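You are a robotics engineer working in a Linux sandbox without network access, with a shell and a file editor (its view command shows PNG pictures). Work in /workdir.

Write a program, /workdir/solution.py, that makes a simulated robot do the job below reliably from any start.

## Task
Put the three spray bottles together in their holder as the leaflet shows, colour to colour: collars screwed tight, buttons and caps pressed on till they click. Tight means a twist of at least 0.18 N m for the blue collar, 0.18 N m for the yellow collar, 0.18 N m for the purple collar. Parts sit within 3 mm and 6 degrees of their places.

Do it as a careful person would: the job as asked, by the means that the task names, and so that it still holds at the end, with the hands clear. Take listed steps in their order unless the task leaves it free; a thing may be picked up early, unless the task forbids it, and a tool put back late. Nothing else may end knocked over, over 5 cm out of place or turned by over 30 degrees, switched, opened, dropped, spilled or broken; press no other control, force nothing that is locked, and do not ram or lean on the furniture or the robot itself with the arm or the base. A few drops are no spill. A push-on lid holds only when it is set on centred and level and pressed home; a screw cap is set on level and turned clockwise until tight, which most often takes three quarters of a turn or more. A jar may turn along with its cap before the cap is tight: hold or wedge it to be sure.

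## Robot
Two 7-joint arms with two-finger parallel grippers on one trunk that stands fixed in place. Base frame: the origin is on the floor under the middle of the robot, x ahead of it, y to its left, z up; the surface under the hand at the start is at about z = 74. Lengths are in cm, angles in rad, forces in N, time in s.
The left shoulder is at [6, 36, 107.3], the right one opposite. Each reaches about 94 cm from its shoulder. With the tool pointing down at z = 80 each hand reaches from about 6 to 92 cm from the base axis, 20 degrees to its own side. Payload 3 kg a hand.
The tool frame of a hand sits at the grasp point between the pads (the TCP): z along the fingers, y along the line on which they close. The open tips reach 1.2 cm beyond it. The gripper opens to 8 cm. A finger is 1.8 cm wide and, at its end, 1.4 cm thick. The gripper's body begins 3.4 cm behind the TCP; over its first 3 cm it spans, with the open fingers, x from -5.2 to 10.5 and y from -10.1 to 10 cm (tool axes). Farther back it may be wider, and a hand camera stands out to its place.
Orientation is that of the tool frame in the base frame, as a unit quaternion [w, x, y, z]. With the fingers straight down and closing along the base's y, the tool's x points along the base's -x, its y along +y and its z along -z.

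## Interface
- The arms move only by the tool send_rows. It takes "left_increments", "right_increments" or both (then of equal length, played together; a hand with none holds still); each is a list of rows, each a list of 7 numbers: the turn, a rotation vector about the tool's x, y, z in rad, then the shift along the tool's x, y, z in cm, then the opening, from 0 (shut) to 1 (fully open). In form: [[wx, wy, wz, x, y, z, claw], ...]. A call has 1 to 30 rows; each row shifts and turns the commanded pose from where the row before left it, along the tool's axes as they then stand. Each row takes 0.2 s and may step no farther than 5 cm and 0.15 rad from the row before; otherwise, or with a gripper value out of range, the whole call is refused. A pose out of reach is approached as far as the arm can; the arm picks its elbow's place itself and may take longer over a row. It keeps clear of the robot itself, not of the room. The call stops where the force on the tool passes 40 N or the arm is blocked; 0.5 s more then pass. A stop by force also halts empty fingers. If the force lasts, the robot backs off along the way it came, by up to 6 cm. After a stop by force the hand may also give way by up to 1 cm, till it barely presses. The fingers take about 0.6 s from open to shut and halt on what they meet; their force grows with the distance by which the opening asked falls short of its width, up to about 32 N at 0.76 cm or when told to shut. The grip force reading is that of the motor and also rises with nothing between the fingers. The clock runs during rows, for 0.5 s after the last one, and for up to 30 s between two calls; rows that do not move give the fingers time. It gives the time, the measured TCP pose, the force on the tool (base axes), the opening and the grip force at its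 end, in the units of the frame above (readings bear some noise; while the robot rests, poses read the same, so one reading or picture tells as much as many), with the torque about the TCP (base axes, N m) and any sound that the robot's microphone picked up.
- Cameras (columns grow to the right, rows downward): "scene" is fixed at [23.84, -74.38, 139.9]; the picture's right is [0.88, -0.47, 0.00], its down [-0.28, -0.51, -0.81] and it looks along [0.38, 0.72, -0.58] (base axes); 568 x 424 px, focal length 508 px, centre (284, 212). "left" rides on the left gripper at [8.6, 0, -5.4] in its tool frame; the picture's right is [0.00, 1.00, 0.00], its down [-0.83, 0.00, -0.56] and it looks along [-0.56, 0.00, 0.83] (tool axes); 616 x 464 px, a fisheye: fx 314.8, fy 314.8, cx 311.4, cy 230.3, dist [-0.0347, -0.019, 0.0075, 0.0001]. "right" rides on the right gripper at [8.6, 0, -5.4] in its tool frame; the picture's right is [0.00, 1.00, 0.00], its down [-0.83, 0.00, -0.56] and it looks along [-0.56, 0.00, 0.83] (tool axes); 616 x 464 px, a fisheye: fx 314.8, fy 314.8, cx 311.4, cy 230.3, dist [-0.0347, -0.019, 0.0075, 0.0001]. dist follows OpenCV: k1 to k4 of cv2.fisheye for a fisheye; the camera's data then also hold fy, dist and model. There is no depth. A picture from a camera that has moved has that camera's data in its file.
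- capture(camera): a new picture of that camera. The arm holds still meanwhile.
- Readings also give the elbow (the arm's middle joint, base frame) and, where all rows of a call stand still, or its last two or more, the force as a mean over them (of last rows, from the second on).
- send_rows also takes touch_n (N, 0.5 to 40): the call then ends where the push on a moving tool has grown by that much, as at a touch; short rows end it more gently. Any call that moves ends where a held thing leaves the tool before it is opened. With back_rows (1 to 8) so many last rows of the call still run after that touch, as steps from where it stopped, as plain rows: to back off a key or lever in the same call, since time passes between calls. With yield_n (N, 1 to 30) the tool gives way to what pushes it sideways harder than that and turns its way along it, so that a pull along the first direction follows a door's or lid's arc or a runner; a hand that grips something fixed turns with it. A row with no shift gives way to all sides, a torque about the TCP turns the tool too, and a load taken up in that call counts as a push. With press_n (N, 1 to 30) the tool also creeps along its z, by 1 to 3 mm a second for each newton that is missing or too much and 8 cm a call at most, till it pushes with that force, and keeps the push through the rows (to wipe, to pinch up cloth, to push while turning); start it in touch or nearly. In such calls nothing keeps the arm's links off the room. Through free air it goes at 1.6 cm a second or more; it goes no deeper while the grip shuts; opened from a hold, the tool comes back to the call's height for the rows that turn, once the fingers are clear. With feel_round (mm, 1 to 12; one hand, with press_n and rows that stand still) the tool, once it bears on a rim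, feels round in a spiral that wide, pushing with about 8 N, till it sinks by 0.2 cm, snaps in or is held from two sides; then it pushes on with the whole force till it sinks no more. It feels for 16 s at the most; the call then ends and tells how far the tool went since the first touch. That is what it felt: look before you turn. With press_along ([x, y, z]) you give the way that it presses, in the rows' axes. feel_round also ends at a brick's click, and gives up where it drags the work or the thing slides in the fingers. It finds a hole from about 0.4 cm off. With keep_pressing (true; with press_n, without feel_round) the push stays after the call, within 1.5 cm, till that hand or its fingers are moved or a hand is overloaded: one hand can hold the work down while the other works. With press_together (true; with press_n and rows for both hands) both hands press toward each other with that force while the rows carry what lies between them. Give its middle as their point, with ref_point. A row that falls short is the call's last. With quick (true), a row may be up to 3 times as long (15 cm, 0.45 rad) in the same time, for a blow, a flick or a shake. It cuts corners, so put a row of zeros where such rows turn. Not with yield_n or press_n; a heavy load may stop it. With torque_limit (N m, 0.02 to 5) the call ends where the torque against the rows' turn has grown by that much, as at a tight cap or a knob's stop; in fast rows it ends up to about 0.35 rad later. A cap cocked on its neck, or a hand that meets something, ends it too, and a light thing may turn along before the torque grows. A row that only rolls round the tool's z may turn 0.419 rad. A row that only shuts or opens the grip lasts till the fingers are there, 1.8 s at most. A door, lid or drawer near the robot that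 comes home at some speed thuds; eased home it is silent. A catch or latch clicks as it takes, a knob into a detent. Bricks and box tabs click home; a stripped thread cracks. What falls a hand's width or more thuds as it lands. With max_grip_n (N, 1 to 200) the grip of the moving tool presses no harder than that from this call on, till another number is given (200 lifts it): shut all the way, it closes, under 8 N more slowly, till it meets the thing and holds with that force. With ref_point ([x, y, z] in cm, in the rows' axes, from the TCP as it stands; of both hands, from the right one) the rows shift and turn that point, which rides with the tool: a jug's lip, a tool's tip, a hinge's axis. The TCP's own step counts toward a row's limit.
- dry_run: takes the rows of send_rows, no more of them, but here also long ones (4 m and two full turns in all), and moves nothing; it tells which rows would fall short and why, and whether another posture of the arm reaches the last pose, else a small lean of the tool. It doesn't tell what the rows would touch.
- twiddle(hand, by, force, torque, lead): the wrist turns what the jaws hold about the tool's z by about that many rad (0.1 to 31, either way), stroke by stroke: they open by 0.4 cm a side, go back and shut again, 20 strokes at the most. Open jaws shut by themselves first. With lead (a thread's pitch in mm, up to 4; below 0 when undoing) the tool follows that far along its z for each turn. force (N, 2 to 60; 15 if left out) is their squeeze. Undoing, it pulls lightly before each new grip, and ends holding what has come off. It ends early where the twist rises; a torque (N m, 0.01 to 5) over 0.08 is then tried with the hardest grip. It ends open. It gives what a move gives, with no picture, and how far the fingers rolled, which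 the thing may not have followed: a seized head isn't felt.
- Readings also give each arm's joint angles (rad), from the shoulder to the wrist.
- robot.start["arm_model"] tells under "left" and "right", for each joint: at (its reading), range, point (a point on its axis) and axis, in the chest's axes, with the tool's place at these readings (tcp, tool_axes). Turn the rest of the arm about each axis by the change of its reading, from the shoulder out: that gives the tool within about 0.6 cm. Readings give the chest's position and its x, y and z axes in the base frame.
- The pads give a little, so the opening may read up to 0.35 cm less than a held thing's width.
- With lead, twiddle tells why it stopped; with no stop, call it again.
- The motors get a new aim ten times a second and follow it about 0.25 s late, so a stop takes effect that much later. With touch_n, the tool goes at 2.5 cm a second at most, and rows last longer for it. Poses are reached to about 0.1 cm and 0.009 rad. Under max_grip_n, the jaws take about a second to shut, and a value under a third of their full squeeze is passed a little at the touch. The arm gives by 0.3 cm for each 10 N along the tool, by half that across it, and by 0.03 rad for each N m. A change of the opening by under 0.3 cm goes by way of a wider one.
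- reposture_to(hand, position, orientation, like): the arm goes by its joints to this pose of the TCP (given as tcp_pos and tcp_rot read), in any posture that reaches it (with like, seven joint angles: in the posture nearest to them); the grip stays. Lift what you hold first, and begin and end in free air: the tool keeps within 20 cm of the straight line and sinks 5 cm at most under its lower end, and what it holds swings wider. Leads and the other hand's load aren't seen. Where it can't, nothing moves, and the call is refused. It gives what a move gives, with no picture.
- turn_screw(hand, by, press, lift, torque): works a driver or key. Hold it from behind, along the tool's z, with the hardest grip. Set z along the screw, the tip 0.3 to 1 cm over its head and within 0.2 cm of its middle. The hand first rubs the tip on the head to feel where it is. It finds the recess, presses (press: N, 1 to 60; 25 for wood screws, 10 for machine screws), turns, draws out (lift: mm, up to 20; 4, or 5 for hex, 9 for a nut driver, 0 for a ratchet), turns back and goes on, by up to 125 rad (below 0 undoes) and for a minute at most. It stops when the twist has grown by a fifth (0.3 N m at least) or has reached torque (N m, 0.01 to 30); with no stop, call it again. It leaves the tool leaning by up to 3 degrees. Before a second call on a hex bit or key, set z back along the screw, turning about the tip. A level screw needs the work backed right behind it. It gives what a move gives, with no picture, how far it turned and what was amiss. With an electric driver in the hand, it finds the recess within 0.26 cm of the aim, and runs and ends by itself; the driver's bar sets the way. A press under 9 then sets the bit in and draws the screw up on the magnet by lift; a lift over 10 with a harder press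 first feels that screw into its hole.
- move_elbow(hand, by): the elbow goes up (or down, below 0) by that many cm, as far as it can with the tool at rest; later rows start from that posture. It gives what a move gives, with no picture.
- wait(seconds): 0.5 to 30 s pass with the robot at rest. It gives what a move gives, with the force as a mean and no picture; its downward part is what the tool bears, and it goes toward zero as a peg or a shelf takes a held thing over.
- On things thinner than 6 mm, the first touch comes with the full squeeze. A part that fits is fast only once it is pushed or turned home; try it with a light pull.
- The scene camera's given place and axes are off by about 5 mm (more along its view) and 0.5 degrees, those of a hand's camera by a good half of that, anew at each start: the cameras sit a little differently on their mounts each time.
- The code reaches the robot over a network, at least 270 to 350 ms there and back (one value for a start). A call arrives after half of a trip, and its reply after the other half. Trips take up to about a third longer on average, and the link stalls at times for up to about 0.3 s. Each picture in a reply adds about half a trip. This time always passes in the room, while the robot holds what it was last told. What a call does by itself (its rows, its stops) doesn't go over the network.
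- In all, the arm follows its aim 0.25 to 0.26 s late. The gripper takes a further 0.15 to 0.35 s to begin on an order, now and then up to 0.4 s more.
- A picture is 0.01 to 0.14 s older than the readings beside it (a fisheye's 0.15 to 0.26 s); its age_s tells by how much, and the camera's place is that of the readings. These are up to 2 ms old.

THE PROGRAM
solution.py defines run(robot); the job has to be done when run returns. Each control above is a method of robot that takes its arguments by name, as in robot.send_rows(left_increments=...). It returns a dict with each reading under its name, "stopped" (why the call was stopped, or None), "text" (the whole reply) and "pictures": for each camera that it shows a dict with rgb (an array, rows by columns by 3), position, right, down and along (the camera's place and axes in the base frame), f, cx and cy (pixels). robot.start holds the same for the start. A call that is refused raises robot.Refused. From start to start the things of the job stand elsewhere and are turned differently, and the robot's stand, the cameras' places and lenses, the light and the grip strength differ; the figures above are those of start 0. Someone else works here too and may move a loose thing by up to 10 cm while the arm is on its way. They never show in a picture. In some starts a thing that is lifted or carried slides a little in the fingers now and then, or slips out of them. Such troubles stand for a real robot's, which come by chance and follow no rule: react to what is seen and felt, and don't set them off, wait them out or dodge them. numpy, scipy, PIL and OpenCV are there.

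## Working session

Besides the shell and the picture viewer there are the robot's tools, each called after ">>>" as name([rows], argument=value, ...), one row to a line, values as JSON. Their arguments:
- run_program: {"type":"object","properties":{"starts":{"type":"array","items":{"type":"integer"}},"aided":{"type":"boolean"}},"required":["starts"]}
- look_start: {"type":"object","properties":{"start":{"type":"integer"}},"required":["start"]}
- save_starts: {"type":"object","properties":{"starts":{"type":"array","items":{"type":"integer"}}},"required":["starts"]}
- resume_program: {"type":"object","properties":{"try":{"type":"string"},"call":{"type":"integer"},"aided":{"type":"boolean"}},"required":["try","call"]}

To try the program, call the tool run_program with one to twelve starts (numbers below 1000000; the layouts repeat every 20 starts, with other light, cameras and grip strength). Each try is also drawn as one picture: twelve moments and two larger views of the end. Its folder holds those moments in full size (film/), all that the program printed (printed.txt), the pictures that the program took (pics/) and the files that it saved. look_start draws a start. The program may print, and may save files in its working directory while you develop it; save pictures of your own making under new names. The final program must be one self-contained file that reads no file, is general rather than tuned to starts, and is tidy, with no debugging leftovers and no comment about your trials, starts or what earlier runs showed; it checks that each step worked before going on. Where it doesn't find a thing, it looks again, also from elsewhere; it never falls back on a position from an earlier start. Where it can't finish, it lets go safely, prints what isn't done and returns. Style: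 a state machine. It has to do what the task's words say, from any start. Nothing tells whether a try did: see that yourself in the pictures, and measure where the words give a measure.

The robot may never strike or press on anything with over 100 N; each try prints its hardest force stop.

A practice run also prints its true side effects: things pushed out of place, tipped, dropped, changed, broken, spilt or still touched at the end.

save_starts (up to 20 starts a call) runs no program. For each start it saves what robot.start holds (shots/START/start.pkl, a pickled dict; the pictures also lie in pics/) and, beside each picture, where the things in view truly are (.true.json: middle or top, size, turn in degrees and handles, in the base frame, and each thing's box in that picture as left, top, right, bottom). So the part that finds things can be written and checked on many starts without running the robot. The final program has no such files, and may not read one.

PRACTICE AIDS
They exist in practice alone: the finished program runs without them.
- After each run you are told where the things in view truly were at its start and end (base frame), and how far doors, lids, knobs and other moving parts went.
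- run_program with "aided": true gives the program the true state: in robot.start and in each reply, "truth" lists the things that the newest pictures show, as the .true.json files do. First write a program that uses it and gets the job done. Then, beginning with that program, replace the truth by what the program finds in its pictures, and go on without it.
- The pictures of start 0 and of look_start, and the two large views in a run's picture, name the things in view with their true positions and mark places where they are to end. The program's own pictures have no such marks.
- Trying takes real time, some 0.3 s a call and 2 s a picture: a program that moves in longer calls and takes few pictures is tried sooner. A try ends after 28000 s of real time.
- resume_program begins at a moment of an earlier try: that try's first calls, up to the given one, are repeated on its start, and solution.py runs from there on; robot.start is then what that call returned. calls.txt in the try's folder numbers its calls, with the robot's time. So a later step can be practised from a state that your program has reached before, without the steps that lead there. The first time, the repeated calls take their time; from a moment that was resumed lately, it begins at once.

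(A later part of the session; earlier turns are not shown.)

```bash
cd /workdir; tail -c 900 dev/src/b_vision.py; cat dev/src/c_arm.py dev/src/d_plan.py
```

```text
       for view in views for sign, height in ((1, 0.0), (-1, part.shape.top))]
    agrees = sum(sign * weight * (hollow - 0.17) for sign, hollow, weight in ends) >= 0
    return part if agrees else part.posed(part.rot * [1, -1, -1])


def find_fallen(views, model, centre, reach, things):
    """Parts like the model in any pose round a point, each with its score, best first."""
    maps, found = [ndimage.distance_transform_edt(~view.patches(model.colour)) for view in views], []
    for spot in colour_clouds(views, model, centre, reach, things)[:7 if reach > 10 else 3] if views else ():
        blockers = [thing for thing in things if not isinstance(thing, Part) or np.linalg.norm(thing.pos - spot) < 20]
        part, score = pin_down(views, maps, model, spot, blockers)
        found.append((right_way_round(views, part, blockers), score))
    return sorted(found, key=lambda item: -item[1])


# ---------------------------------------------------------------- arms

FULL_OPENING = 8.0
FINGER_ROOM = 1.1
WRIST_RADIUS = 7.0
TWIST_RANGE = (-3.2, 1.65)
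THREAD_PITCH_MM = 3.0


class Setback(Exception):
    """A step did not go as planned; the state machine decides what follows."""


@dataclass(eq=False)
class Pose:
    """A tool pose: fingers down, turned by yaw, then tipped by pitch toward the camera's side."""
    pos: np.ndarray
    yaw: float
    pitch: float

    @cached_property
    def rot(self):
        cos, sin = math.cos(self.pitch), math.sin(self.pitch)
        return spun(self.yaw) @ [[-cos, 0, -sin], [0, 1, 0], [sin, 0, -cos]]

    def raised(self, height):
        return replace(self, pos=self.pos + height * UP)

    def at_height(self, z):
        return self.raised(z - self.pos[2])

    def towards(self, other, share):
        return Pose(self.pos + share * (other.pos - self.pos), self.yaw + share * (other.yaw - self.yaw),
                    self.pitch + share * (other.pitch - self.pitch))


def tip_depth(pitch):
    """How far the finger tips reach below the grasp point."""
    return 1.2 * math.cos(pitch) + 0.9 * abs(math.sin(pitch))


class Arm:
    def __init__(self, robot, name):
        self.robot, self.name, self.side = robot, name, 1 if name == "left" else -1
        self.shoulder = np.array([6.0, 36.0 * self.side, 107.3])
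        self.home = Pose(np.array([42.0, 48.0 * self.side, 106.0]), 0.0, 0.0)
        self.clicked = False    # whether a click has been heard since this was last reset
        self.read(robot.start, 0.0)
        self.opening = min(self.width, FULL_OPENING)
        self.camera = Camera(robot.start["pictures"][name], self.pose.pos, self.rot)

    def read(self, reply, yaw_near):
        self.reply = reply
        w, x, y, z = reply[f"{self.name}_tcp_rot"]
        self.rot = rot = Rotation.from_quat([x, y, z, w]).as_matrix()
        yaw = yaw_near + wrapped(math.atan2(-rot[0, 1], rot[1, 1]) - yaw_near)
        self.pose = Pose(np.array(reply[f"{self.name}_tcp_pos"], float), yaw, math.atan2(rot[2, 0], -rot[2, 2]))
        self.width = reply[f"{self.name}_grip_width"]
        self.force = np.array(reply[f"{self.name}_force"])
        self.twist_felt = reply[f"{self.name}_moment"][2]
        self.joints = reply[f"{self.name}_joint angles"]
        self.listen(reply)

    def listen(self, reply):
        sounds = [line for line in reply.get("text", "").splitlines() if line.startswith("heard")]
        self.clicked |= any("snap" in line or "click" in line for line in sounds)

    def look(self):
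        reply = self.robot.capture(camera=self.name)
        self.listen(reply)
        return View(reply["pictures"][self.name], self.camera, self.width)

    def send(self, steps, turn=0.0, **options):
        """Plays steps (turn and shift in the tool's axes); tells whether the call was stopped."""
        rows = [[*map(float, step), self.opening / FULL_OPENING] for step in steps]
        reply = self.robot.send_rows(**{f"{self.name}_increments": rows}, **options)
        self.read(reply, self.pose.yaw + turn / 2)
        return bool(reply["stopped"])

    def follow(self, poses, stride=4.0, **options):
        """Moves through the poses along straight lines; tells whether it was stopped."""
        path = [self.pose]
        for pose in poses:
            last = path[-1]
            angle = math.hypot(pose.yaw - last.yaw, pose.pitch - last.pitch)
            count = math.ceil(max(np.linalg.norm(pose.pos - last.pos) / stride, angle / 0.13, 1e-6))
            path += [last.towards(pose, (i + 1) / count) for i in range(count)]
        rots = [self.rot] + [pose.rot for pose in path[1:]]
        steps = [np.r_[Rotation.from_matrix(rot.T @ after).as_rotvec(), rot.T @ (end.pos - start.pos)]
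                 for rot, after, start, end in zip(rots, rots[1:], path, path[1:])]
        return any(self.send(steps[i:i + 30], path[min(i + 30, len(steps))].yaw - path[i].yaw, **options)
                   for i in range(0, len(steps), 30))

    def shift(self, offset, stride=1.0, **options):
        count = math.ceil(np.linalg.norm(offset) / stride + 1e-6)
        return self.send([np.r_[0, 0, 0, self.rot.T @ offset / count]] * count, **options)

    def rest(self, rows, **options):
        return self.send(np.zeros((rows, 6)), **options)

    def set_opening(self, opening):
        self.opening = min(opening, FULL_OPENING)
        self.rest(2)

    def feel_way_down(self, force):
        self.shift(0.3 * UP)
        self.rest(2, press_n=force, feel_round=3, press_along=(self.rot.T @ -UP).tolist())

    def press_till_click(self):
        for force in (12, 18, 25):
            if not self.clicked:
                self.rest(6, press_n=force, press_along=(self.rot.T @ -UP).tolist())

    def twiddle(self, angle, torque):
        """Turns what stands between the fingers; tells how far, and whether something stopped it."""
        reply = self.robot.twiddle(hand=self.name, by=angle, force=20, torque=torque,
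                                   lead=math.copysign(THREAD_PITCH_MM, angle))
        self.read(reply, self.bearing(self.pose.pos) + self.side * reply[f"{self.name}_joint angles"][6])
        self.opening = min(self.width, FULL_OPENING)
        return abs(reply["fingers rolled"]), bool(reply["stopped"])

    def tighten(self, torque):
        """Grips and turns in small steps; tells whether the wrist has felt the torque beyond doubt."""
        self.set_opening(0.0)
        felt = []
        for _ in range(25):
            self.send([[0, 0, 0.02, 0, 0, 0], [0] * 6, [0] * 6])
            felt.insert(0, self.twist_felt)
            if any(np.mean(felt[:n]) > torque + 0.09 / math.sqrt(n) for n in range(1, len(felt) + 1)):
                return True
        return False

    def remoteness(self, pos):
        """How far a point is from the distance at which the arm works best."""
        return abs(np.linalg.norm((pos - self.shoulder)[:2]) - 52)

    def bearing(self, pos):
        return math.atan2(pos[1] - self.shoulder[1], pos[0] - self.shoulder[0])

    def yaw_for(self, pos, twist):
        return self.bearing(pos) + self.side * twist

    def wrist(self, pose):
        """The middle of the wrist joint."""
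        axis = pose.rot[:, 2]
        flange = pose.pos - 20.7 * axis
        outward = unit((flange - self.shoulder) * [1, 1, 0])
        return flange - 8.8 * unit(outward - (outward @ axis) * axis)

    def strain(self, pose):
        """How awkward a pose is for the arm; infinite if it can't be reached."""
        axis, wrist = pose.rot[:, 2], self.wrist(pose) - self.shoulder
        span, outward = np.linalg.norm(wrist), unit((pose.pos - 20.7 * axis - self.shoulder) * [1, 1, 0])
        if not 24.0 < span < 70.3 or self.side * pose.pos[1] < -26:
            return math.inf
        forearm = 0.21 - math.asin(wrist[2] / span) + math.acos((span ** 2 + 478) / (78.6 * span))
        bend = math.atan2(-axis[2], axis @ outward) - forearm
        twist = self.side * (pose.yaw - self.bearing(pose.pos))
        sideways = abs(outward[0] * axis[1] - outward[1] * axis[0])
        if bend < -0.3 or not TWIST_RANGE[0] + 1.5 * sideways <= twist <= TWIST_RANGE[1] - 1.5 * sideways:
            return math.inf
        return (0.4 * max(0.0, span - 66) + 0.2 * max(0.0, 27 - span) + 8 * max(0.0, 0.1 - bend) + 3 * (bend < 0)
                + 0.3 * sideways / (0.3 + abs(bend)) + 0.04 * abs(twist + 0.3))

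    def straighten(self):
        """Brings a swivelled elbow or a flipped wrist back, with the tool where it is."""
        if abs(self.joints[2]) < 0.65 and abs(self.joints[4]) < 1.5:
            return
        pose, bearing = self.pose, self.bearing(self.pose.pos)
        x, y, z, w = Rotation.from_matrix(pose.rot).as_quat()
        like = [-self.side * bearing, 0.0, 0.0, 2.3, 0.0, 1.0, self.side * (pose.yaw - bearing)]
        try:
            reply = self.robot.reposture_to(hand=self.name, position=pose.pos.tolist(),
                                            orientation=[w, x, y, z], like=like)
        except self.robot.Refused:
            return
        self.read(reply, pose.yaw)


# ---------------------------------------------------------------- room for the hand

HAND_SKIN = np.vstack([box.skin(0.6 if box.half.min() < 4 else 1.6) for box in PALM + MOUNTS])


def hand_skin(opening):
    return np.vstack([HAND_SKIN] + [box.skin(0.35) for box in finger_boxes(opening)])


def clearance(skin, pose, boxes, enough, too_little=-math.inf):
    """The least distance between points that ride with the tool and the boxes, between two limits."""
    points, least = pose.rot @ skin.T + pose.pos[:, None], enough
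    low, high = points.min(1), points.max(1)
    for box in boxes:
        start, end = box.centre - box.extent - enough, box.centre + box.extent + enough
        if least >= too_little and (end > low).all() and (start < high).all():
            near = points[:, ((points > start[:, None]) & (points < end[:, None])).all(0)]
            least = min(least, box.gap(near.T).min(initial=enough))
    return least


# ---------------------------------------------------------------- what is known of the table

ORDER = ("bottle", "pump", "collar", "button", "cap")


def colour_of(kind, bottle):
    return "white" if kind in ("pump", "button") else bottle


class Scene:
    def __init__(self):
        self.holder = self.stand = self.leaflet = None
        self.loose = []                                     # parts that are not home yet
        self.strays = []                                    # what looks like a part but can't be grasped
        self.stacks = {colour: [] for colour in COLOURS}    # parts in the pockets, lowest first
        self.doubt = np.zeros(WORKSPACE.shape[:2])          # cells that may hold something else

    def fixtures(self):
        return [thing for thing in (self.holder, self.stand, self.leaflet) if thing]

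    def things(self, without=()):
        everything = self.fixtures() + self.loose + self.strays + sum(self.stacks.values(), [])
        return [thing for thing in everything if thing not in without]

    def seat_of(self, kind, colour):
        """A part as it will stand when it is home."""
        stack = self.stacks[colour]
        pos = self.holder.pocket(colour) + SHAPES[kind].seat * UP
        if stack:
            pos[:2] = [part for part in stack if part.kind != "button"][-1].pos[:2]
        return Part(kind, colour_of(kind, colour), pos, self.holder.rot)

    def loose_like(self, model):
        return [part for part in self.loose if part.name == model.name]

    def add_parts(self, views, kind, colour, count):
        """Takes up as many parts of a kind and colour as are missing, if the pictures show them."""
        found = []
        if kind == "pump" and self.stand:
            slots = [self.stand.pos + self.stand.rot @ [0, y, 0] for y in Stand.SLOTS]
            found = [sight_part(views, Part(kind, colour, slot), 1.0, self.fixtures()) for slot in slots]
        elif kind != "pump" and count:
            found = find_parts(views, kind, colour, self.things())
        self.add_found(found, count)

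    def add_found(self, found, count):
        """Takes up the first few of some scored sightings that are sure and new."""
        for part, score in found:
            if count and score > FOUND and not any(part.is_at(other) for other in self.loose + self.strays):
                self.loose.append(part)
                count -= 1

    def add_seated(self, views, kind, colour):
        """Takes up a part that has come to stand on its seat or above it."""
        stack = self.stacks[colour]
        part, score = sight_seated(views, self.seat_of(kind, colour), stack, self.things(without=stack))
        if score > FOUND + 0.1:
            self.loose.append(part)

    def follow_stand(self, views):
        """If the stand has been moved, notes its new place and forgets the pumps at the old one."""
        old, new = self.stand, find_stand(views, 1)
        if new and (old is None or np.linalg.norm(new.pos - old.pos) > 1.5
                    or abs(wrapped(heading(new.rot) - heading(old.rot), math.pi)) > 0.15):
            self.stand = new
            self.loose = [part for part in self.loose if part.kind != "pump" or part.lying]

    def refit_stack(self, view, colour, others=()):
        """Updates the places of the parts in a pocket, if the picture bears them out."""
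        stack = self.stacks[colour]
        blockers = self.things(without=stack) + list(others)
        found, _ = locate([view], [stack], 0.35, blockers)
        found, support = fit([view], found, (0.1, 0.1, 0, 0, 0, 0.04), blockers)
        if support > 0.45:
            for i, part in enumerate(found):
                rest = blockers + found[:i] + found[i + 1:]
                (single,), own = fit([view], [part], (0.05, 0.05, 0, 0, 0, 0), rest)
                stack[i] = single if own > 0.6 and len(view.edges_of([single], rest)) > 28 else part

    def top_sits(self, view, colour, rise):
        """Tells whether the picture shows the top part of a stack upright, so much above its seat."""
        self.refit_stack(view, colour)
        top = self.stacks[colour][-1:]
        (seen,), support = fit([view], top, (0.05, 0.05, 0.3, 0.03, 0.03, 0), self.things(without=top))
        error = seen.pos[2] - self.seat_of(seen.kind, colour).pos[2] - rise
        return support > 0.55 and abs(error) < 0.22 and seen.tilt < 0.08

    def note_doubts(self, bare):
        """Marks what is neither bare table nor a known thing; on the table it weighs more."""
        doubt = ~bare
        for box in boxes_of(self.things()):
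            doubt &= box.gap(WORKSPACE + (TABLE + 0.3) * UP) > 1.5
        patches, _ = ndimage.label(bare)
        table = patches == np.bincount(patches[bare]).argmax()
        hull = cv2.convexHull(np.argwhere(table)[:, ::-1].astype(np.int32))
        inside = cv2.fillConvexPoly(np.zeros(bare.shape, np.uint8), hull, 1)
        self.doubt = ndimage.binary_opening(doubt, np.ones((3, 3))) * (0.15 + 0.85 * inside)

    def roomy_spots(self, near):
        """Bare places on the table, far from tall things, the best first."""
        spots = WORKSPACE[::4, ::4] + TABLE * UP
        room = np.minimum(CELL * ndimage.distance_transform_edt(self.doubt == 0)[::4, ::4] - 4, 8.0)
        for thing in self.things():
            small = isinstance(thing, Part) and thing.kind != "bottle"
            for box in thing.boxes():
                room = np.minimum(room, 2 * box.gap(spots) - 6 if small else box.gap(spots) - 6)
        score = room - 0.08 * np.linalg.norm(spots - near, axis=-1)
        return spots[room > 0][np.argsort(-score[room > 0])]


# ---------------------------------------------------------------- choosing poses

PITCHES = (0.0, 0.2, -0.2, 0.35, -0.35, 0.5, -0.5, 0.65, 0.8)
OFFSETS = (0.0, 0.3, -0.3, 0.6, -0.6)
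HOVER = 7.0
AWKWARD = 4.0


@dataclass(eq=False)
class Plan:
    """How a part is picked up, and whether it then goes home or is only set down elsewhere."""
    part: Part
    arm: Arm = None
    grasp: Pose = None
    cost: float = math.inf
    homeward: bool = True


def cheapest(plans):
    return min(plans, key=lambda plan: plan.cost)


def gripped(part, arm):
    """A part in the tool frame, as the fingers have centred and squared it."""
    held = within(part, arm.pose.pos, arm.rot)
    axis, closing = unit(held.rot[:, 2] * [1, 0, 1]), np.array([0.0, 1.0, 0.0])
    return replace(held, pos=held.pos * [1, 0, 1], rot=np.column_stack([np.cross(closing, axis), closing, axis]))


def upright_pitch(held):
    """The pitch at which a part, given in the tool frame, stands upright."""
    return math.atan2(held.rot[0, 2], -held.rot[2, 2])


def resting_pitch(held):
    """The pitch for setting a held part down, and how many quarter turns it then lacks to upright."""
    upright, low, high = upright_pitch(held), min(PITCHES), max(PITCHES)
    pitches = [upright - math.copysign(quarters * math.pi / 2, upright) for quarters in range(3)]
    quarters = next(i for i, pitch in enumerate(pitches) if low - 0.32 < pitch < high + 0.32)
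    return min(high, max(low, pitches[quarters])), quarters


def holding_pose(held, seat, yaw):
    """The tool pose at which the held part stands upright on the seat."""
    pose = Pose(seat.pos, yaw, upright_pitch(held))
    return replace(pose, pos=seat.pos - pose.rot @ held.pos)


def grasp_pose(part, yaw, pitch, offset=0.0):
    """The pose in which the fingers hold a part and their tips stay above its lowest face."""
    pose, shape = Pose(part.pos, yaw, pitch), part.shape
    lean = math.acos(min(1.0, abs(pose.rot[:, 2] @ part.rot[:, 2])))
    height = shape.grip + tip_depth(lean) - tip_depth(0.0)
    pos = part.at(shape.top - height if part.tilt > 2.4 else height) + spun(yaw) @ [offset, 0, 0]
    pos[2] = max(pos[2], part.lowest + tip_depth(pitch) + 0.2)
    return replace(pose, pos=pos)


class Planner:
    def __init__(self, scene, arms):
        self.scene, self.arms = scene, arms
        self.blocked = []       # plans whose way down was blocked

    def yaws_for(self, arm, part):
        """The yaws at which the fingers close squarely on a part."""
        if part.lying:
            square, step = math.atan2(part.rot[1, 2], part.rot[0, 2]), math.pi
        elif part.kind == "bottle":
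            square, step = heading(part.rot), math.pi / 2
        else:
            nearest = min(self.scene.fixtures(), key=lambda thing: thing.boxes()[0].gap(part.pos))
            square, step = heading(nearest.rot), math.pi / 16
        bearing = arm.bearing(part.pos)
        yaws = bearing + wrapped(square - bearing, step) + spread(2 * math.pi, step)
        return [yaw for yaw in yaws if TWIST_RANGE[0] <= arm.side * (yaw - bearing) <= TWIST_RANGE[1]]

    def crowding(self, skin, pose, wrist, boxes):
        """How tight a pose is for the hand; infinite if it would touch something."""
        body = HAND_SKIN @ pose.rot.T + pose.pos
        room = min(clearance(skin, pose, boxes, 1.6, 0.12), 2 * (body[:, 2].min() - TABLE))
        if wrist[2] < TABLE + 22:
            room = min(room, min(box.gap(wrist) for box in boxes) - WRIST_RADIUS)
        if room < 0.12:
            return math.inf
        low, doubt = body[body[:, 2] < TABLE + 11], self.scene.doubt
        cells = np.rint((low[:, :2] - WORKSPACE[0, 0, :2]) / CELL).astype(int)
        unknown = doubt[tuple(cells.clip(0, np.array(doubt.shape) - 1).T)].sum()
        return 2.0 * (1.6 - room) ** 2 + 20 * max(0.0, 0.4 - room) + min(3.0, unknown / 80)

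    def best_pose(self, arm, options, part, things, bound=math.inf):
        """Of poses with their own costs, the one with the least strain and crowding, and its cost."""
        things = [thing for thing in things
                  if not isinstance(thing, Part) or np.linalg.norm((thing.pos - part.pos)[:2]) > 0.8]
        boxes, skin = boxes_of(things), hand_skin(part.shape.width + FINGER_ROOM)
        near = [thing for thing in things if np.linalg.norm(thing.pos - part.pos) < 25]
        ranked = [(cost + max(arm.strain(pose), arm.strain(pose.raised(12))), pose) for pose, cost in options]
        best = None, math.inf
        for cost, pose in sorted(ranked, key=lambda item: item[0]):
            if cost >= min(bound, best[1]):
                break
            eye, mark = pose.pos + pose.rot @ arm.camera.seat_pos, part.at(max(0.3, part.shape.top - 2))[None]
            cost += self.crowding(skin, pose, arm.wrist(pose), boxes)
            if cost < best[1]:
                cost += sum(any(thing.covers(eye + rise * UP, mark)[0] for thing in near) for rise in (3, HOVER))
                best = min(best, (pose, cost), key=lambda item: item[1])
        return best

    def grasps(self, arm, part, pitch, offset, homeward):
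        """The grasps at one pitch and offset, each with its cost."""
        for yaw in self.yaws_for(arm, part):
            pose = grasp_pose(part, yaw, pitch, offset)
            _, quarters = resting_pitch(within(part, pose.pos, pose.rot))
            if quarters == 0 or not homeward:
                failures = sum(plan.part is part and plan.arm is arm and abs(plan.grasp.yaw - yaw) < 0.5
                               and abs(plan.grasp.pitch - pitch) < 0.25 for plan in self.blocked)
                yield pose, 8 * quarters + 5 * failures

    def picking(self, part, busy_arm, seat=None, things=None):
        """The arm and grasp that suit picking a part up and, given its seat, putting it home."""
        best, things = Plan(part), things or self.scene.things()
        offsets = OFFSETS[:1] if part.lying or part.kind in ("bottle", "pump") else OFFSETS
        for offset, pitch, arm in itertools.product(offsets, PITCHES, self.arms):
            cost = 2.5 * abs(pitch) + 7 * abs(offset) + 0.3 * (arm is not busy_arm)
            if cost >= best.cost:
                continue
            options = self.grasps(arm, part, pitch, offset, bool(seat))
            grasp, picking = self.best_pose(arm, options, part, things, best.cost - cost)
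            cost += picking
            if seat and grasp:
                cost += self.placing(arm, within(part, grasp.pos, grasp.rot), seat, grasp.yaw, best.cost - cost)[1]
            if cost < best.cost:
                best = Plan(part, arm, grasp, cost, bool(seat))
        return best

    def placing(self, arm, held, seat, yaw_now, bound=math.inf):
        options = [(holding_pose(held, seat, yaw), 0.03 * abs(yaw - yaw_now)) for yaw in self.yaws_for(arm, seat)]
        return self.best_pose(arm, options, seat, self.scene.things(), bound)

    def fetching(self, seat, busy_arm):
        """The plan for a seat; failing that, one that stands its part up or moves a neighbour away."""
        parts = self.scene.loose_like(seat)
        plan = cheapest([Plan(None)] + [self.picking(part, busy_arm, seat) for part in parts
                                        if part.tilt < 0.3 or part.kind == "pump"])
        neighbours = [other for other in self.scene.loose if other not in parts and other.kind != "pump"
                      and any(np.linalg.norm(other.pos - part.pos) < 12 for part in parts)]
        for others in (parts, neighbours):
            if others and plan.arm is None:
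                plan = cheapest(self.picking(part, busy_arm) for part in others)
        return plan

    def screwing(self, collar, busy_arm):
        plans = []
        for arm in self.arms:
            options = [(grasp_pose(collar, yaw, 0.0), 0.5 * (arm is not busy_arm)) for yaw in self.yaws_for(arm, collar)]
            plans.append(Plan(collar, arm, *self.best_pose(arm, options, collar, self.scene.things())))
        return cheapest(plans)

    def parking(self, arm, held):
        """A pose that sets the held part down where it can be picked up well, leaning either way."""
        pitch, quarters = resting_pitch(held)
        leans = (min(PITCHES), max(PITCHES)) if quarters else (0.0,)
        rot = Pose(arm.pose.pos, 0.0, pitch).rot
        height = max(0.1 + tip_depth(pitch), -carried(held, 0.0, rot).lowest)
        best = None, math.inf
        for spot in self.scene.roomy_spots(arm.pose.pos)[:600:10]:
            pos, options = spot + height * UP, []
            for yaw in arm.bearing(spot) + spread(math.pi, math.pi / 8):
                later = max(arm.strain(Pose(pos, yaw, lean)) for lean in leans)
                options.append((Pose(pos, yaw, pitch), later + 0.03 * abs(yaw - arm.pose.yaw)))
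            found = self.best_pose(arm, options, replace(held, pos=spot), self.scene.things(), best[1])
            best = min(best, found, key=lambda item: item[1])
            if best[1] < 1.0:
                break
        return best[0]

    def clearing(self, busy_arm):
        """A plan to move a part away that the filled holder would hem in; None if there is no need."""
        scene = self.scene
        for part in scene.loose:
            if part.kind in ORDER[2:] and scene.holder.boxes()[0].gap(part.pos) < 10:
                stacks = [scene.seat_of(kind, colour) for kind in ORDER[:ORDER.index(part.kind) + 1]
                          for colour in COLOURS]
                later = self.picking(part, busy_arm, things=scene.fixtures() + stacks)
                if later.cost > AWKWARD and (now := self.picking(part, busy_arm)).cost < later.cost:
                    return now
        return None
```

```bash
cd /workdir; cat dev/src/e_job.py; cat dev/ed.py dev/lg.py dev/tv.sh
```

```text
# ---------------------------------------------------------------- the state machine

class State(Enum):
    SURVEY = auto()
    CALIBRATE = auto()
    MAP = auto()
    CHOOSE = auto()
    SEARCH = auto()
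    APPROACH = auto()
    GRASP = auto()
    PARK = auto()
    CARRY = auto()
    SEAT = auto()
    RELEASE = auto()
    SCREW = auto()
    RECOVER = auto()
    FINISH = auto()
    DONE = auto()


SURVEY_POSES = ((44, 42, 0.35), (46, 14, 0.35), (58, 14, 0.0), (58, 38, 0.1))
STEEP, SLANTING = (0.3, 0.1, 0.5, -0.15), (-0.15, 0.1, 0.35, 0.6)     # pitches to look from
ALIGNED = 0.08
PATIENCE = 14           # setbacks allowed in one step
TIGHT = 0.18


class Job:
    def __init__(self, robot):
        self.robot = robot
        self.arms = [Arm(robot, "right"), Arm(robot, "left")]
        self.arm = None         # the arm that is away from its home pose
        self.scene = Scene()
        self.planner = Planner(self.scene, self.arms)
        self.views = []
        self.steps = [(kind, colour) for kind in ORDER for colour in COLOURS]
        self.undone = []
        self.setbacks = 0
        self.plan = None        # how the part at hand is picked up
        self.held = None        # the part between the fingers, in the tool frame
        self.lost = None        # a part to look for, at its last known place
        self.parking = None     # the pose in which the held part is to be set down

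    def run(self):
        state = State.SURVEY
        while state is not State.DONE:
            try:
                state = getattr(self, state.name.lower())()
            except (Setback, self.robot.Refused) as setback:
                print(f"{state.name.lower()}: {setback}")
                self.setbacks += 1
                state = State.RECOVER if self.setbacks < 2 * PATIENCE else State.DONE

    # ---- moving about

    def use(self, arm):
        """Only one arm at a time works over the table."""
        if self.arm not in (None, arm):
            self.travel(self.arm.home, FULL_OPENING)
        self.arm = arm

    def travel(self, goal, opening=None):
        """Goes up, across at the lowest safe height, and down to the goal."""
        arm, start = self.arm, self.arm.pose
        skin = hand_skin(max(arm.width, opening or 0))[::5]
        if self.held:
            skin = np.vstack([skin] + [box.skin(1.0) for box in self.held.boxes()])
        boxes = boxes_of(self.scene.things()) + [TABLE_TOP]
        radius = min(np.linalg.norm((pose.pos - arm.shoulder)[:2]) for pose in (start, goal))
        for z in [*np.arange(max(start.pos[2], goal.pos[2]), 110, 2.0), 110]:
            across = [start.towards(goal, k).at_height(z) for k in np.linspace(0, 1, 13)]
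            for pose in across:
                outward = (pose.pos - arm.shoulder) * [1, 1, 0]
                pose.pos += unit(outward) * max(0.0, min(radius, 40) - np.linalg.norm(outward))
            if all(clearance(skin, pose, boxes, 2.5, 2.5) >= 2.5 for pose in across):
                break
        stopped = z > start.pos[2] + 0.2 and arm.follow(across[:1])
        if not stopped:
            if z > 92 and not self.held:
                arm.straighten()
            arm.opening = arm.opening if opening is None else opening
            far = max(np.linalg.norm(goal.pos - start.pos) / 4, abs(goal.yaw - start.yaw) / 0.13) > 8
            stopped = arm.follow((across[3::3] if far else across[-1:]) + [goal])
        self.check_grip()
        if stopped:
            raise Setback("the arm was stopped on its way")
        if np.linalg.norm(arm.pose.pos - goal.pos) > 1.5:
            raise Setback("the arm fell short")

    def check_grip(self):
        held, arm = self.held, self.arm
        if held and arm.width < 0.25:
            self.held, self.lost = None, carried(held, arm.pose.pos, arm.rot)
            raise Setback(f"the {held} has left the fingers")

    def look_from(self, arm, pose):
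        """A picture from a pose, or from as near to it as the arm gets."""
        try:
            self.use(arm)
            self.travel(pose, FULL_OPENING)
        except Setback as setback:
            print(f"look: {setback}")
        return self.arm.look()

    def look_pose(self, arm, point, twist, distance, pitches=STEEP):
        """A pose that shows a point with the wrist at a given twist; None if there is none."""
        boxes, skin = boxes_of(self.scene.things()) + [TABLE_TOP], hand_skin(FULL_OPENING)[::5]
        fronts = [thing for thing in self.scene.things() if all(box.gap(point) > 0.3 for box in thing.boxes())]
        for extra, pitch in itertools.product((0, 4, 9), pitches):
            rot = Pose(point, arm.yaw_for(point, twist), pitch).rot
            eye = point - (distance + extra) * rot @ arm.camera.seat_rot[:, 2]
            pose = Pose(eye - rot @ arm.camera.seat_pos, arm.yaw_for(point, twist), pitch)
            hidden = pitches is SLANTING and any(thing.covers(eye, point[None])[0] for thing in fronts)
            if not hidden and arm.strain(pose) < 1.5 and clearance(skin, pose, boxes, 3.0) >= 3.0:
                return pose
        return None

    def look_round(self, point, twists, distance=28.0, pitches=STEEP):
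        """Pictures of a point from several sides, taken one by one as they are asked for."""
        for twist in twists:
            for arm in sorted(self.arms, key=lambda arm: arm.remoteness(point) + 12 * (arm is not self.arm)):
                pose = self.look_pose(arm, point, twist, distance, pitches)
                if pose:
                    yield self.look_from(arm, pose)
                    break

    def busy_arm_first(self):
        return sorted(self.arms, key=lambda arm: arm is not self.arm)

    # ---- getting to know the table

    def survey(self):
        self.arm, scene = self.arms[1], self.scene
        for yaw in (0.0, -0.6):
            for arm in self.arms:
                poses = [Pose(np.array([x, y * arm.side, 104.0]), yaw * arm.side, pitch)
                         for x, y, pitch in SURVEY_POSES]
                self.views += [self.look_from(arm, pose) for pose in poses]
                arm.camera.learn_table([view for view in self.views if view.camera is arm.camera])
            scene.holder, scene.stand = find_holder(self.views), find_stand(self.views, len(COLOURS))
            scene.leaflet = find_leaflet(self.views, bare_table(self.views))
            if len(scene.fixtures()) == 3:
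                break
        if scene.holder is None:
            print("the holder was not found")
            return State.FINISH
        return State.CALIBRATE

    def calibrate(self):
        scene = self.scene
        for arm in self.busy_arm_first():
            for twists in ((1.2, -0.2, -1.5, -2.7), (-2.0, -0.8, 0.6)):
                poses = [self.look_pose(arm, scene.holder.pos, twist, 25.0) for twist in twists]
                self.views += [self.look_from(arm, pose) for pose in poses if pose]
                own = [view for view in self.views if view.camera is arm.camera]
                holder, support = calibrate(arm.camera, own, scene.holder)
                if support > 0.8:
                    scene.holder = holder
                    break
        return State.MAP

    def map(self):
        self.add_missing(self.views)
        for point in self.hiding_places():
            if not self.missing():
                break
            self.views += self.look_round(point, (-2.8, -1.4))
            self.add_missing(self.views)
        self.scene.note_doubts(bare_table(self.views))
        return State.CHOOSE

    def missing(self):
        """How many parts of each kind and colour are still needed and have no known place."""
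        needed = Counter((kind, colour_of(kind, colour)) for kind, colour in self.steps)
        return needed - Counter(part.name for part in self.scene.loose)

    def add_missing(self, views):
        for name, count in self.missing().items():
            self.scene.add_parts(views, *name, count)

    def hiding_places(self):
        """Points on the table to look at again: behind the tall things, then all over."""
        scene = self.scene
        places = [thing.pos + thing.rot @ [6, 0, 0] for thing in (scene.stand, scene.holder) if thing]
        places += [np.array([x, y, 0.0]) for x, y in ((35, -40), (35, 0), (35, 40), (70, 40), (70, 5), (70, -35))]
        return [np.r_[place[:2], TABLE] for place in places]

    def search(self):
        """Looks for the lost part, first round its last known place, then everywhere."""
        scene, lost, seat, inspected = self.scene, self.lost, self.seat_now(), []
        self.lost = None
        for point in [np.r_[lost.pos[:2], TABLE]] + self.hiding_places():
            views = list(self.look_round(point, (-0.2, -1.4, -2.6)))
            if lost.kind == "pump":
                scene.follow_stand(views)
                scene.add_parts(views, *lost.name, self.missing()[lost.name])
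            if lost.name == seat.name and self.missing()[lost.name]:
                scene.add_seated(views, *self.steps[0])
            leads = find_fallen(views, lost, point, 24.0, scene.things()) if self.missing()[lost.name] else []
            for lead, score in leads[:3]:
                if self.missing()[lost.name] and score > 0.35 and not any(map(lead.is_at, inspected)):
                    inspected.append(lead)
                    self.inspect(lead)
            if not self.missing()[lost.name] or lost.name != seat.name or scene.loose_like(seat):
                return State.CHOOSE
        return self.give_up("none was found that could be grasped")

    def inspect(self, lead):
        """Looks closely at what may be a part, from all sides, and takes it up if it is one."""
        scene = self.scene
        scene.strays.append(lead)
        views = list(self.look_round(lead.middle, (-2.8, -1.4, 0.0, 1.3), 21.0, SLANTING))
        scene.strays.remove(lead)
        scene.add_found(find_fallen(views, lead, lead.middle, 6.0, scene.things()), 1)

    # ---- choosing what to do

    def seat_now(self):
        return self.scene.seat_of(*self.steps[0])

    def advance(self):
        self.steps.pop(0)
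        self.setbacks = 0
        return State.CHOOSE

    def give_up(self, reason):
        """Leaves this step, and what would go on top of it, undone."""
        kind, colour = self.steps[0]
        self.undone.append(f"{kind} of the {colour} bottle: {reason}")
        self.undone += [f"{k} of the {c} bottle" for k, c in self.steps[1:] if c == colour]
        self.steps[1:] = [step for step in self.steps[1:] if step[1] != colour]
        return self.advance()

    def choose(self):
        if not self.steps:
            return State.FINISH
        if self.setbacks > PATIENCE:
            return self.give_up("too many setbacks")
        scene, seat = self.scene, self.seat_now()
        if any(part.kind == seat.kind == "collar" for part in scene.stacks[self.steps[0][1]]):
            return State.SCREW
        if not scene.loose_like(seat):
            self.lost = seat
            return State.SEARCH
        clearing = seat.kind == "bottle" and self.setbacks < 4 and self.planner.clearing(self.arm)
        self.plan = clearing or self.planner.fetching(seat, self.arm)
        if self.plan.arm:
            return State.APPROACH
        print(f"there is no room to grasp the {seat}")
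        scene.strays += scene.loose_like(seat)
        scene.loose = [part for part in scene.loose if part not in scene.strays]
        return State.CHOOSE

    # ---- picking up and setting down

    def approach(self):
        """Goes above the part, and corrects its place and the grasp by a close picture."""
        plan, old, scene = self.plan, self.plan.part, self.scene
        self.use(plan.arm)
        self.travel(plan.grasp.raised(HOVER), old.shape.width + FINGER_ROOM)
        part = resight(plan.arm.look(), old, scene.things(without=[old]))
        if part is None:
            scene.loose.remove(old)
            self.lost = old
            raise Setback(f"the {old} is not where it was seen")
        turn = part.rot @ old.rot.T
        grasp = Pose(part.pos + turn @ (plan.grasp.pos - old.pos), plan.grasp.yaw + heading(turn), plan.grasp.pitch)
        change = np.linalg.norm(grasp.pos - plan.grasp.pos) + 3 * abs(heading(turn))
        old.pos, old.rot, plan.grasp = part.pos, part.rot, grasp
        if change > 0.6:
            self.setbacks += 1
            return State.CHOOSE
        return State.GRASP

    def grasp(self):
        arm, plan, part = self.arm, self.plan, self.plan.part
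        stopped = arm.follow([plan.grasp.raised(HOVER - 1), plan.grasp.raised(0.3)], stride=1.0, touch_n=4)
        if stopped and arm.pose.pos[2] > plan.grasp.pos[2] + 0.6:
            self.planner.blocked.append(plan)
            raise Setback("the hand met something on its way down")
        arm.follow([plan.grasp], touch_n=4)
        arm.set_opening(0.0)
        if abs(arm.width - part.shape.width) > 0.35:
            raise Setback(f"the fingers did not close on the {part}")
        self.scene.loose.remove(part)
        self.held = gripped(part, arm)
        if plan.homeward:
            return State.CARRY
        self.parking = self.planner.parking(arm, self.held) or plan.grasp
        self.setbacks += 1
        return State.PARK

    def park(self):
        """Sets the held part down away from its seat."""
        arm, goal, held = self.arm, self.parking, self.held
        self.travel(goal.raised(4.0 - held.shape.bottom))
        arm.follow([goal.raised(-0.3)], stride=0.5, touch_n=3)
        self.check_grip()
        self.lost = carried(held, arm.pose.pos, arm.rot)
        self.let_go(HOVER)
        return State.SEARCH

    def let_go(self, rise):
        self.arm.set_opening(max(self.arm.width + FINGER_ROOM, self.arm.opening))
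        self.held = None
        self.arm.shift(rise * UP, stride=2.0)

    # ---- putting home

    def carry(self):
        seat = self.seat_now()
        goal, _ = self.planner.placing(self.arm, self.held, seat, self.arm.pose.yaw)
        if goal is None:
            raise Setback(f"there is no room to put the {self.held} home")
        self.travel(goal.raised(seat.shape.entry + 2.0))
        return State.SEAT

    def sight_held(self, view):
        """Where the held part is in the picture; it may have slid or tipped in the fingers."""
        expected = carried(self.held, view.tool_pos, view.tool_rot)
        part, slid = locate_held(view, expected, self.scene.things())
        if slid:
            self.held = within(part, view.tool_pos, view.tool_rot)
        return part

    def sight_seat(self, view, held):
        """The held part's seat, by the pocket or by what stands in it as the picture shows them."""
        scene, (kind, colour) = self.scene, self.steps[0]
        if kind != "bottle":
            scene.refit_stack(view, colour, [held])
            return self.seat_now()
        blockers = scene.things(without=[scene.holder]) + [held]
        found, _ = locate([view], [[scene.holder]], 0.35, blockers)
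        (holder,), support = fit([view], found, (0.2, 0.2, 0, 0, 0, 0.01), blockers)
        holder = holder if support > 0.45 else scene.holder
        return Part(kind, colour, holder.pocket(colour), holder.rot)

    def align(self, height, nudge):
        """Brings the held part over its seat, at a height above it, by what the camera shows.

        Returns the seat and the height of the grasp point at which the part is home.
        """
        arm = self.arm
        for _ in range(4):
            view = arm.look()
            held = self.sight_held(view)
            seat = self.sight_seat(view, held)
            error = seat.pos + nudge + height * UP - held.pos
            turn = wrapped(heading(seat.rot) - heading(held.rot), math.pi / 2) if held.kind == "bottle" else 0.0
            home = holding_pose(self.held, seat, arm.pose.yaw + turn)
            if held.tilt < 0.03:
                home = replace(home, pos=arm.pose.pos + seat.pos - held.pos)
            goal = replace(home, pos=home.pos + nudge + height * UP)
            miss = np.linalg.norm(error[:2]) + 2 * abs(turn) + 0.2 * abs(error[2]) + 2 * held.tilt
            if miss > ALIGNED:
                way = [goal.at_height(arm.pose.pos[2]), goal] if error[2] < -1 else [goal]
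                arm.follow(way, stride=1.0, touch_n=4)
                self.check_grip()
            if miss < 3 * ALIGNED:
                break
        return seat, home.pos[2]

    def seat(self):
        """Lowers the part onto its seat; where it catches, tries again a little to the side."""
        arm, (kind, colour) = self.arm, self.steps[0]
        shape, snaps = SHAPES[kind], kind in ("button", "cap")
        arm.clicked = False
        for attempt in range(14):
            if abs(arm.width - shape.width) > 0.35:
                raise Setback(f"the {self.held} has slid too far in the fingers")
            nudge = 0.04 * math.sqrt(max(0, attempt - 1)) * spun(2.4 * attempt)[:, 0]
            seat, home = self.align(shape.snug + 0.25, nudge)
            down = home + shape.thread
            arm.shift((down - 0.6 - arm.pose.pos[2]) * UP, stride=0.25, touch_n=8 if snaps else 3)
            self.check_grip()
            caught = arm.pose.pos[2] > down + 0.25 and not arm.clicked
            if caught and (kind == "bottle" or attempt % 4 == 3 and kind != "collar"):
                arm.feel_way_down(12 if snaps else 7)
                self.check_grip()
            if arm.clicked or arm.pose.pos[2] < down + 0.25:
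                if snaps:
                    arm.press_till_click()
                self.scene.stacks[colour].append(replace(seat, pos=seat.pos + shape.thread * UP))
                return State.RELEASE
            arm.shift((home + shape.snug + 0.25 - arm.pose.pos[2]) * UP)
        raise Setback(f"the {self.held} does not go home")

    def release(self):
        kind, colour = self.steps[0]
        clicked = self.arm.clicked and kind in ("button", "cap")
        self.let_go(4.0)
        if not (self.sits(colour, SHAPES[kind].thread) or clicked):
            self.lost = self.scene.stacks[colour].pop()
            raise Setback(f"the {self.lost} does not sit right")
        return State.SCREW if kind == "collar" else self.advance()

    def sits(self, colour, rise):
        """Tells whether the top part of a stack is seen upright, so much above its seat."""
        scene = self.scene
        others = self.look_round(scene.stacks[colour][-1].pos, (-0.2, -1.6), 18.0)
        return any(scene.top_sits(view, colour, rise) for view in itertools.chain([self.arm.look()], others))

    def reach_collar(self, plan, height):
        """Puts the open fingers round the collar, which rests at a height above its seat."""
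        arm, shape = self.arm, plan.part.shape
        pos = self.scene.stacks[self.steps[0][1]][-1].pos
        grasp = replace(plan.grasp, pos=np.r_[pos[:2], self.seat_now().pos[2] + height + shape.grip])
        arm.set_opening(shape.width + FINGER_ROOM)
        arm.follow([replace(grasp, pos=arm.pose.pos)])
        arm.follow([grasp], stride=1.0, touch_n=4)

    def hover_over_collar(self, plan):
        self.use(plan.arm)
        self.travel(plan.grasp.raised(3.5), plan.part.shape.width + FINGER_ROOM)
        self.scene.refit_stack(plan.arm.look(), self.steps[0][1])

    def screw(self):
        """Runs the collar down, feels that it is tight and sees that it is low; else undoes it."""
        colour, thread = self.steps[0][1], SHAPES["collar"].thread
        stack = self.scene.stacks[colour]
        plan = self.planner.screwing(stack[-1], self.arm)
        if plan.grasp is None:
            return self.give_up("there is no room to turn it")
        self.hover_over_collar(plan)
        arm, wound, tight = plan.arm, 0.0, False
        for height in (thread, 0.1, 0.1):
            if not tight:
                self.reach_collar(plan, height)
                angle, stopped = arm.twiddle(16.0, TIGHT + 0.07)
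                wound += angle
                if stopped:
                    self.reach_collar(plan, 0.1)
                    tight = arm.tighten(TIGHT)
        self.let_go(4.0)
        stack[-1] = replace(stack[-1], pos=np.r_[stack[-1].pos[:2], self.seat_now().pos[2]])
        if tight and self.sits(colour, 0.0):
            return self.advance()
        self.hover_over_collar(plan)
        left = min(wound, 14.0) + 2.0
        while left > 0.5:
            self.reach_collar(plan, thread * max(0.0, 1 - left / 16))
            left -= max(1.0, arm.twiddle(-left, 3 * TIGHT)[0])
        self.lost = stack.pop()
        raise Setback(f"the {self.lost} does not screw down")

    # ---- when things go wrong, and the end

    def recover(self):
        """Puts back what is held, and gets the hand clear."""
        if self.held and self.setbacks < PATIENCE + 3:
            self.parking = self.plan.grasp
            return State.PARK
        if self.held:
            self.arm.shift((TABLE - self.arm.pose.pos[2]) * UP, touch_n=3)
        self.let_go(HOVER)
        return State.SEARCH if self.lost and self.steps else State.CHOOSE

    def finish(self):
        self.travel(self.arm.home, FULL_OPENING)
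        return State.DONE


def run(robot):
    job = Job(robot)
    job.run()
    undone = job.undone + [f"{kind} of the {colour} bottle" for kind, colour in job.steps]
    print("not done: " + "; ".join(undone) if undone else "all three bottles are put together")
def edit(f,*pairs):
    p='/workdir/dev/'+(f if '/' in f or f=='trace.py' else 'src/'+f); s=open(p).read()
    for pair in pairs:
        if len(pair)==3:
            a,z,b=pair; assert s.count(a)==1,(f,a,s.count(a)); i=s.index(a); j=s.index(z,i+1) if z else len(s); s=s[:i]+b+s[j:]
        else:
            a,b=pair; assert s.count(a)==1,(f,a,s.count(a)); s=s.replace(a,b)
    open(p,'w').write(s)
import sys,pickle,glob; sys.path.insert(0,'/workdir/dev')
import sol
from sol import *
from PIL import Image
np.set_printoptions(precision=2,suppress=True,linewidth=200)
def unplain(x):
    if isinstance(x,tuple) and len(x)==2 and x[0] in('Part','Holder','Stand','Leaflet'): return getattr(sol,x[0])(**x[1])
    if isinstance(x,dict): return {k:unplain(v) for k,v in x.items()}
    if isinstance(x,list): return [unplain(v) for v in x]
    return x
class Log:
    def __init__(s,run):
        s.L=pickle.load(open(sorted(glob.glob(f"/workdir/runs/{run}/log.pkl")+glob.glob(f"/workdir/runs/{run}_*/log.pkl"))[0],'rb')); s.cams={}
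        for l in s.L:
            c=s.cams.setdefault(l['cam'],Camera.__new__(Camera)); c.seat_pos,c.seat_rot=l['seat']; c.correction=l['corr']; c.table_tint=l['tint']
    def __len__(s): return len(s.L)
    def __getitem__(s,i):
        l=s.L[i]; p=dict(l['pic']); p['rgb']=cv2.imdecode(p['rgb'],1); v=View(p,s.cams[l['cam']],l['w'])
        v.job=unplain(l['job']); v.scene=Scene(); v.scene.__dict__.update({k:x for k,x in v.job['scene'].items() if x is not None}); v.truth=l['truth']; v.tag=l['tag']; v.n=i; v.l=l
        return v
def crop(v,things,size=None,out=400,blockers=(),gain=1.3,centre=None):
    uv=v.project(v.edges_of(things,blockers)[:,:3]) if things else np.zeros((0,2))
    if centre is not None: c=v.project(np.array(centre,float))
    elif len(uv): c=(uv.min(0)+uv.max(0))/2
    else: c=v.middle
    size=size or (np.ptp(uv,axis=0).max()/2+15 if len(uv) else 300); s=out/(2*size)
    M=np.array([[s,0,-(c[0]-size)*s],[0,s,-(c[1]-size)*s]])
    im=cv2.warpAffine(np.clip(v.rgb*float(gain),0,255).astype(np.uint8),M,(out,out),flags=cv2.INTER_CUBIC)
    for p in uv: cv2.circle(im,tuple((M@np.r_[p,1]*16).astype(int).tolist()),18,(255,0,0),-1,cv2.LINE_AA,4)
    im=im[::-1,::-1].copy(); cv2.putText(im,f'{getattr(v,"n","")} {getattr(v,"tag","")}',(3,12),0,.45,(255,255,0)); return im
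def sheet(ims,cols=4,path='/tmp/a.png'):
    ims=list(ims); ims+=[ims[0]*0]*(-len(ims)%cols)
    Image.fromarray(np.vstack([np.hstack(ims[i:i+cols]) for i in range(0,len(ims),cols)])).save(path)
#!/bin/bash
# key lines of a trace
grep -nE "INJECTED|^!!|fallen|hollow|fetching|parking|SLID|SLIP|stopped|MOVED|Traceback|Error" runs/$1/trace.txt | grep -vE "fetching.*pitch 0.0 home True" | sed -E "s/'size': \[[^]]*\], //; s/'(name|centre|yaw|tilt)': //g; s/, 'foot_top_z.*//; s/  +/ /g; s/ q35=[^ ]*//; s/; the commanded pose.*//" | cut -c1-${2:-190}
```

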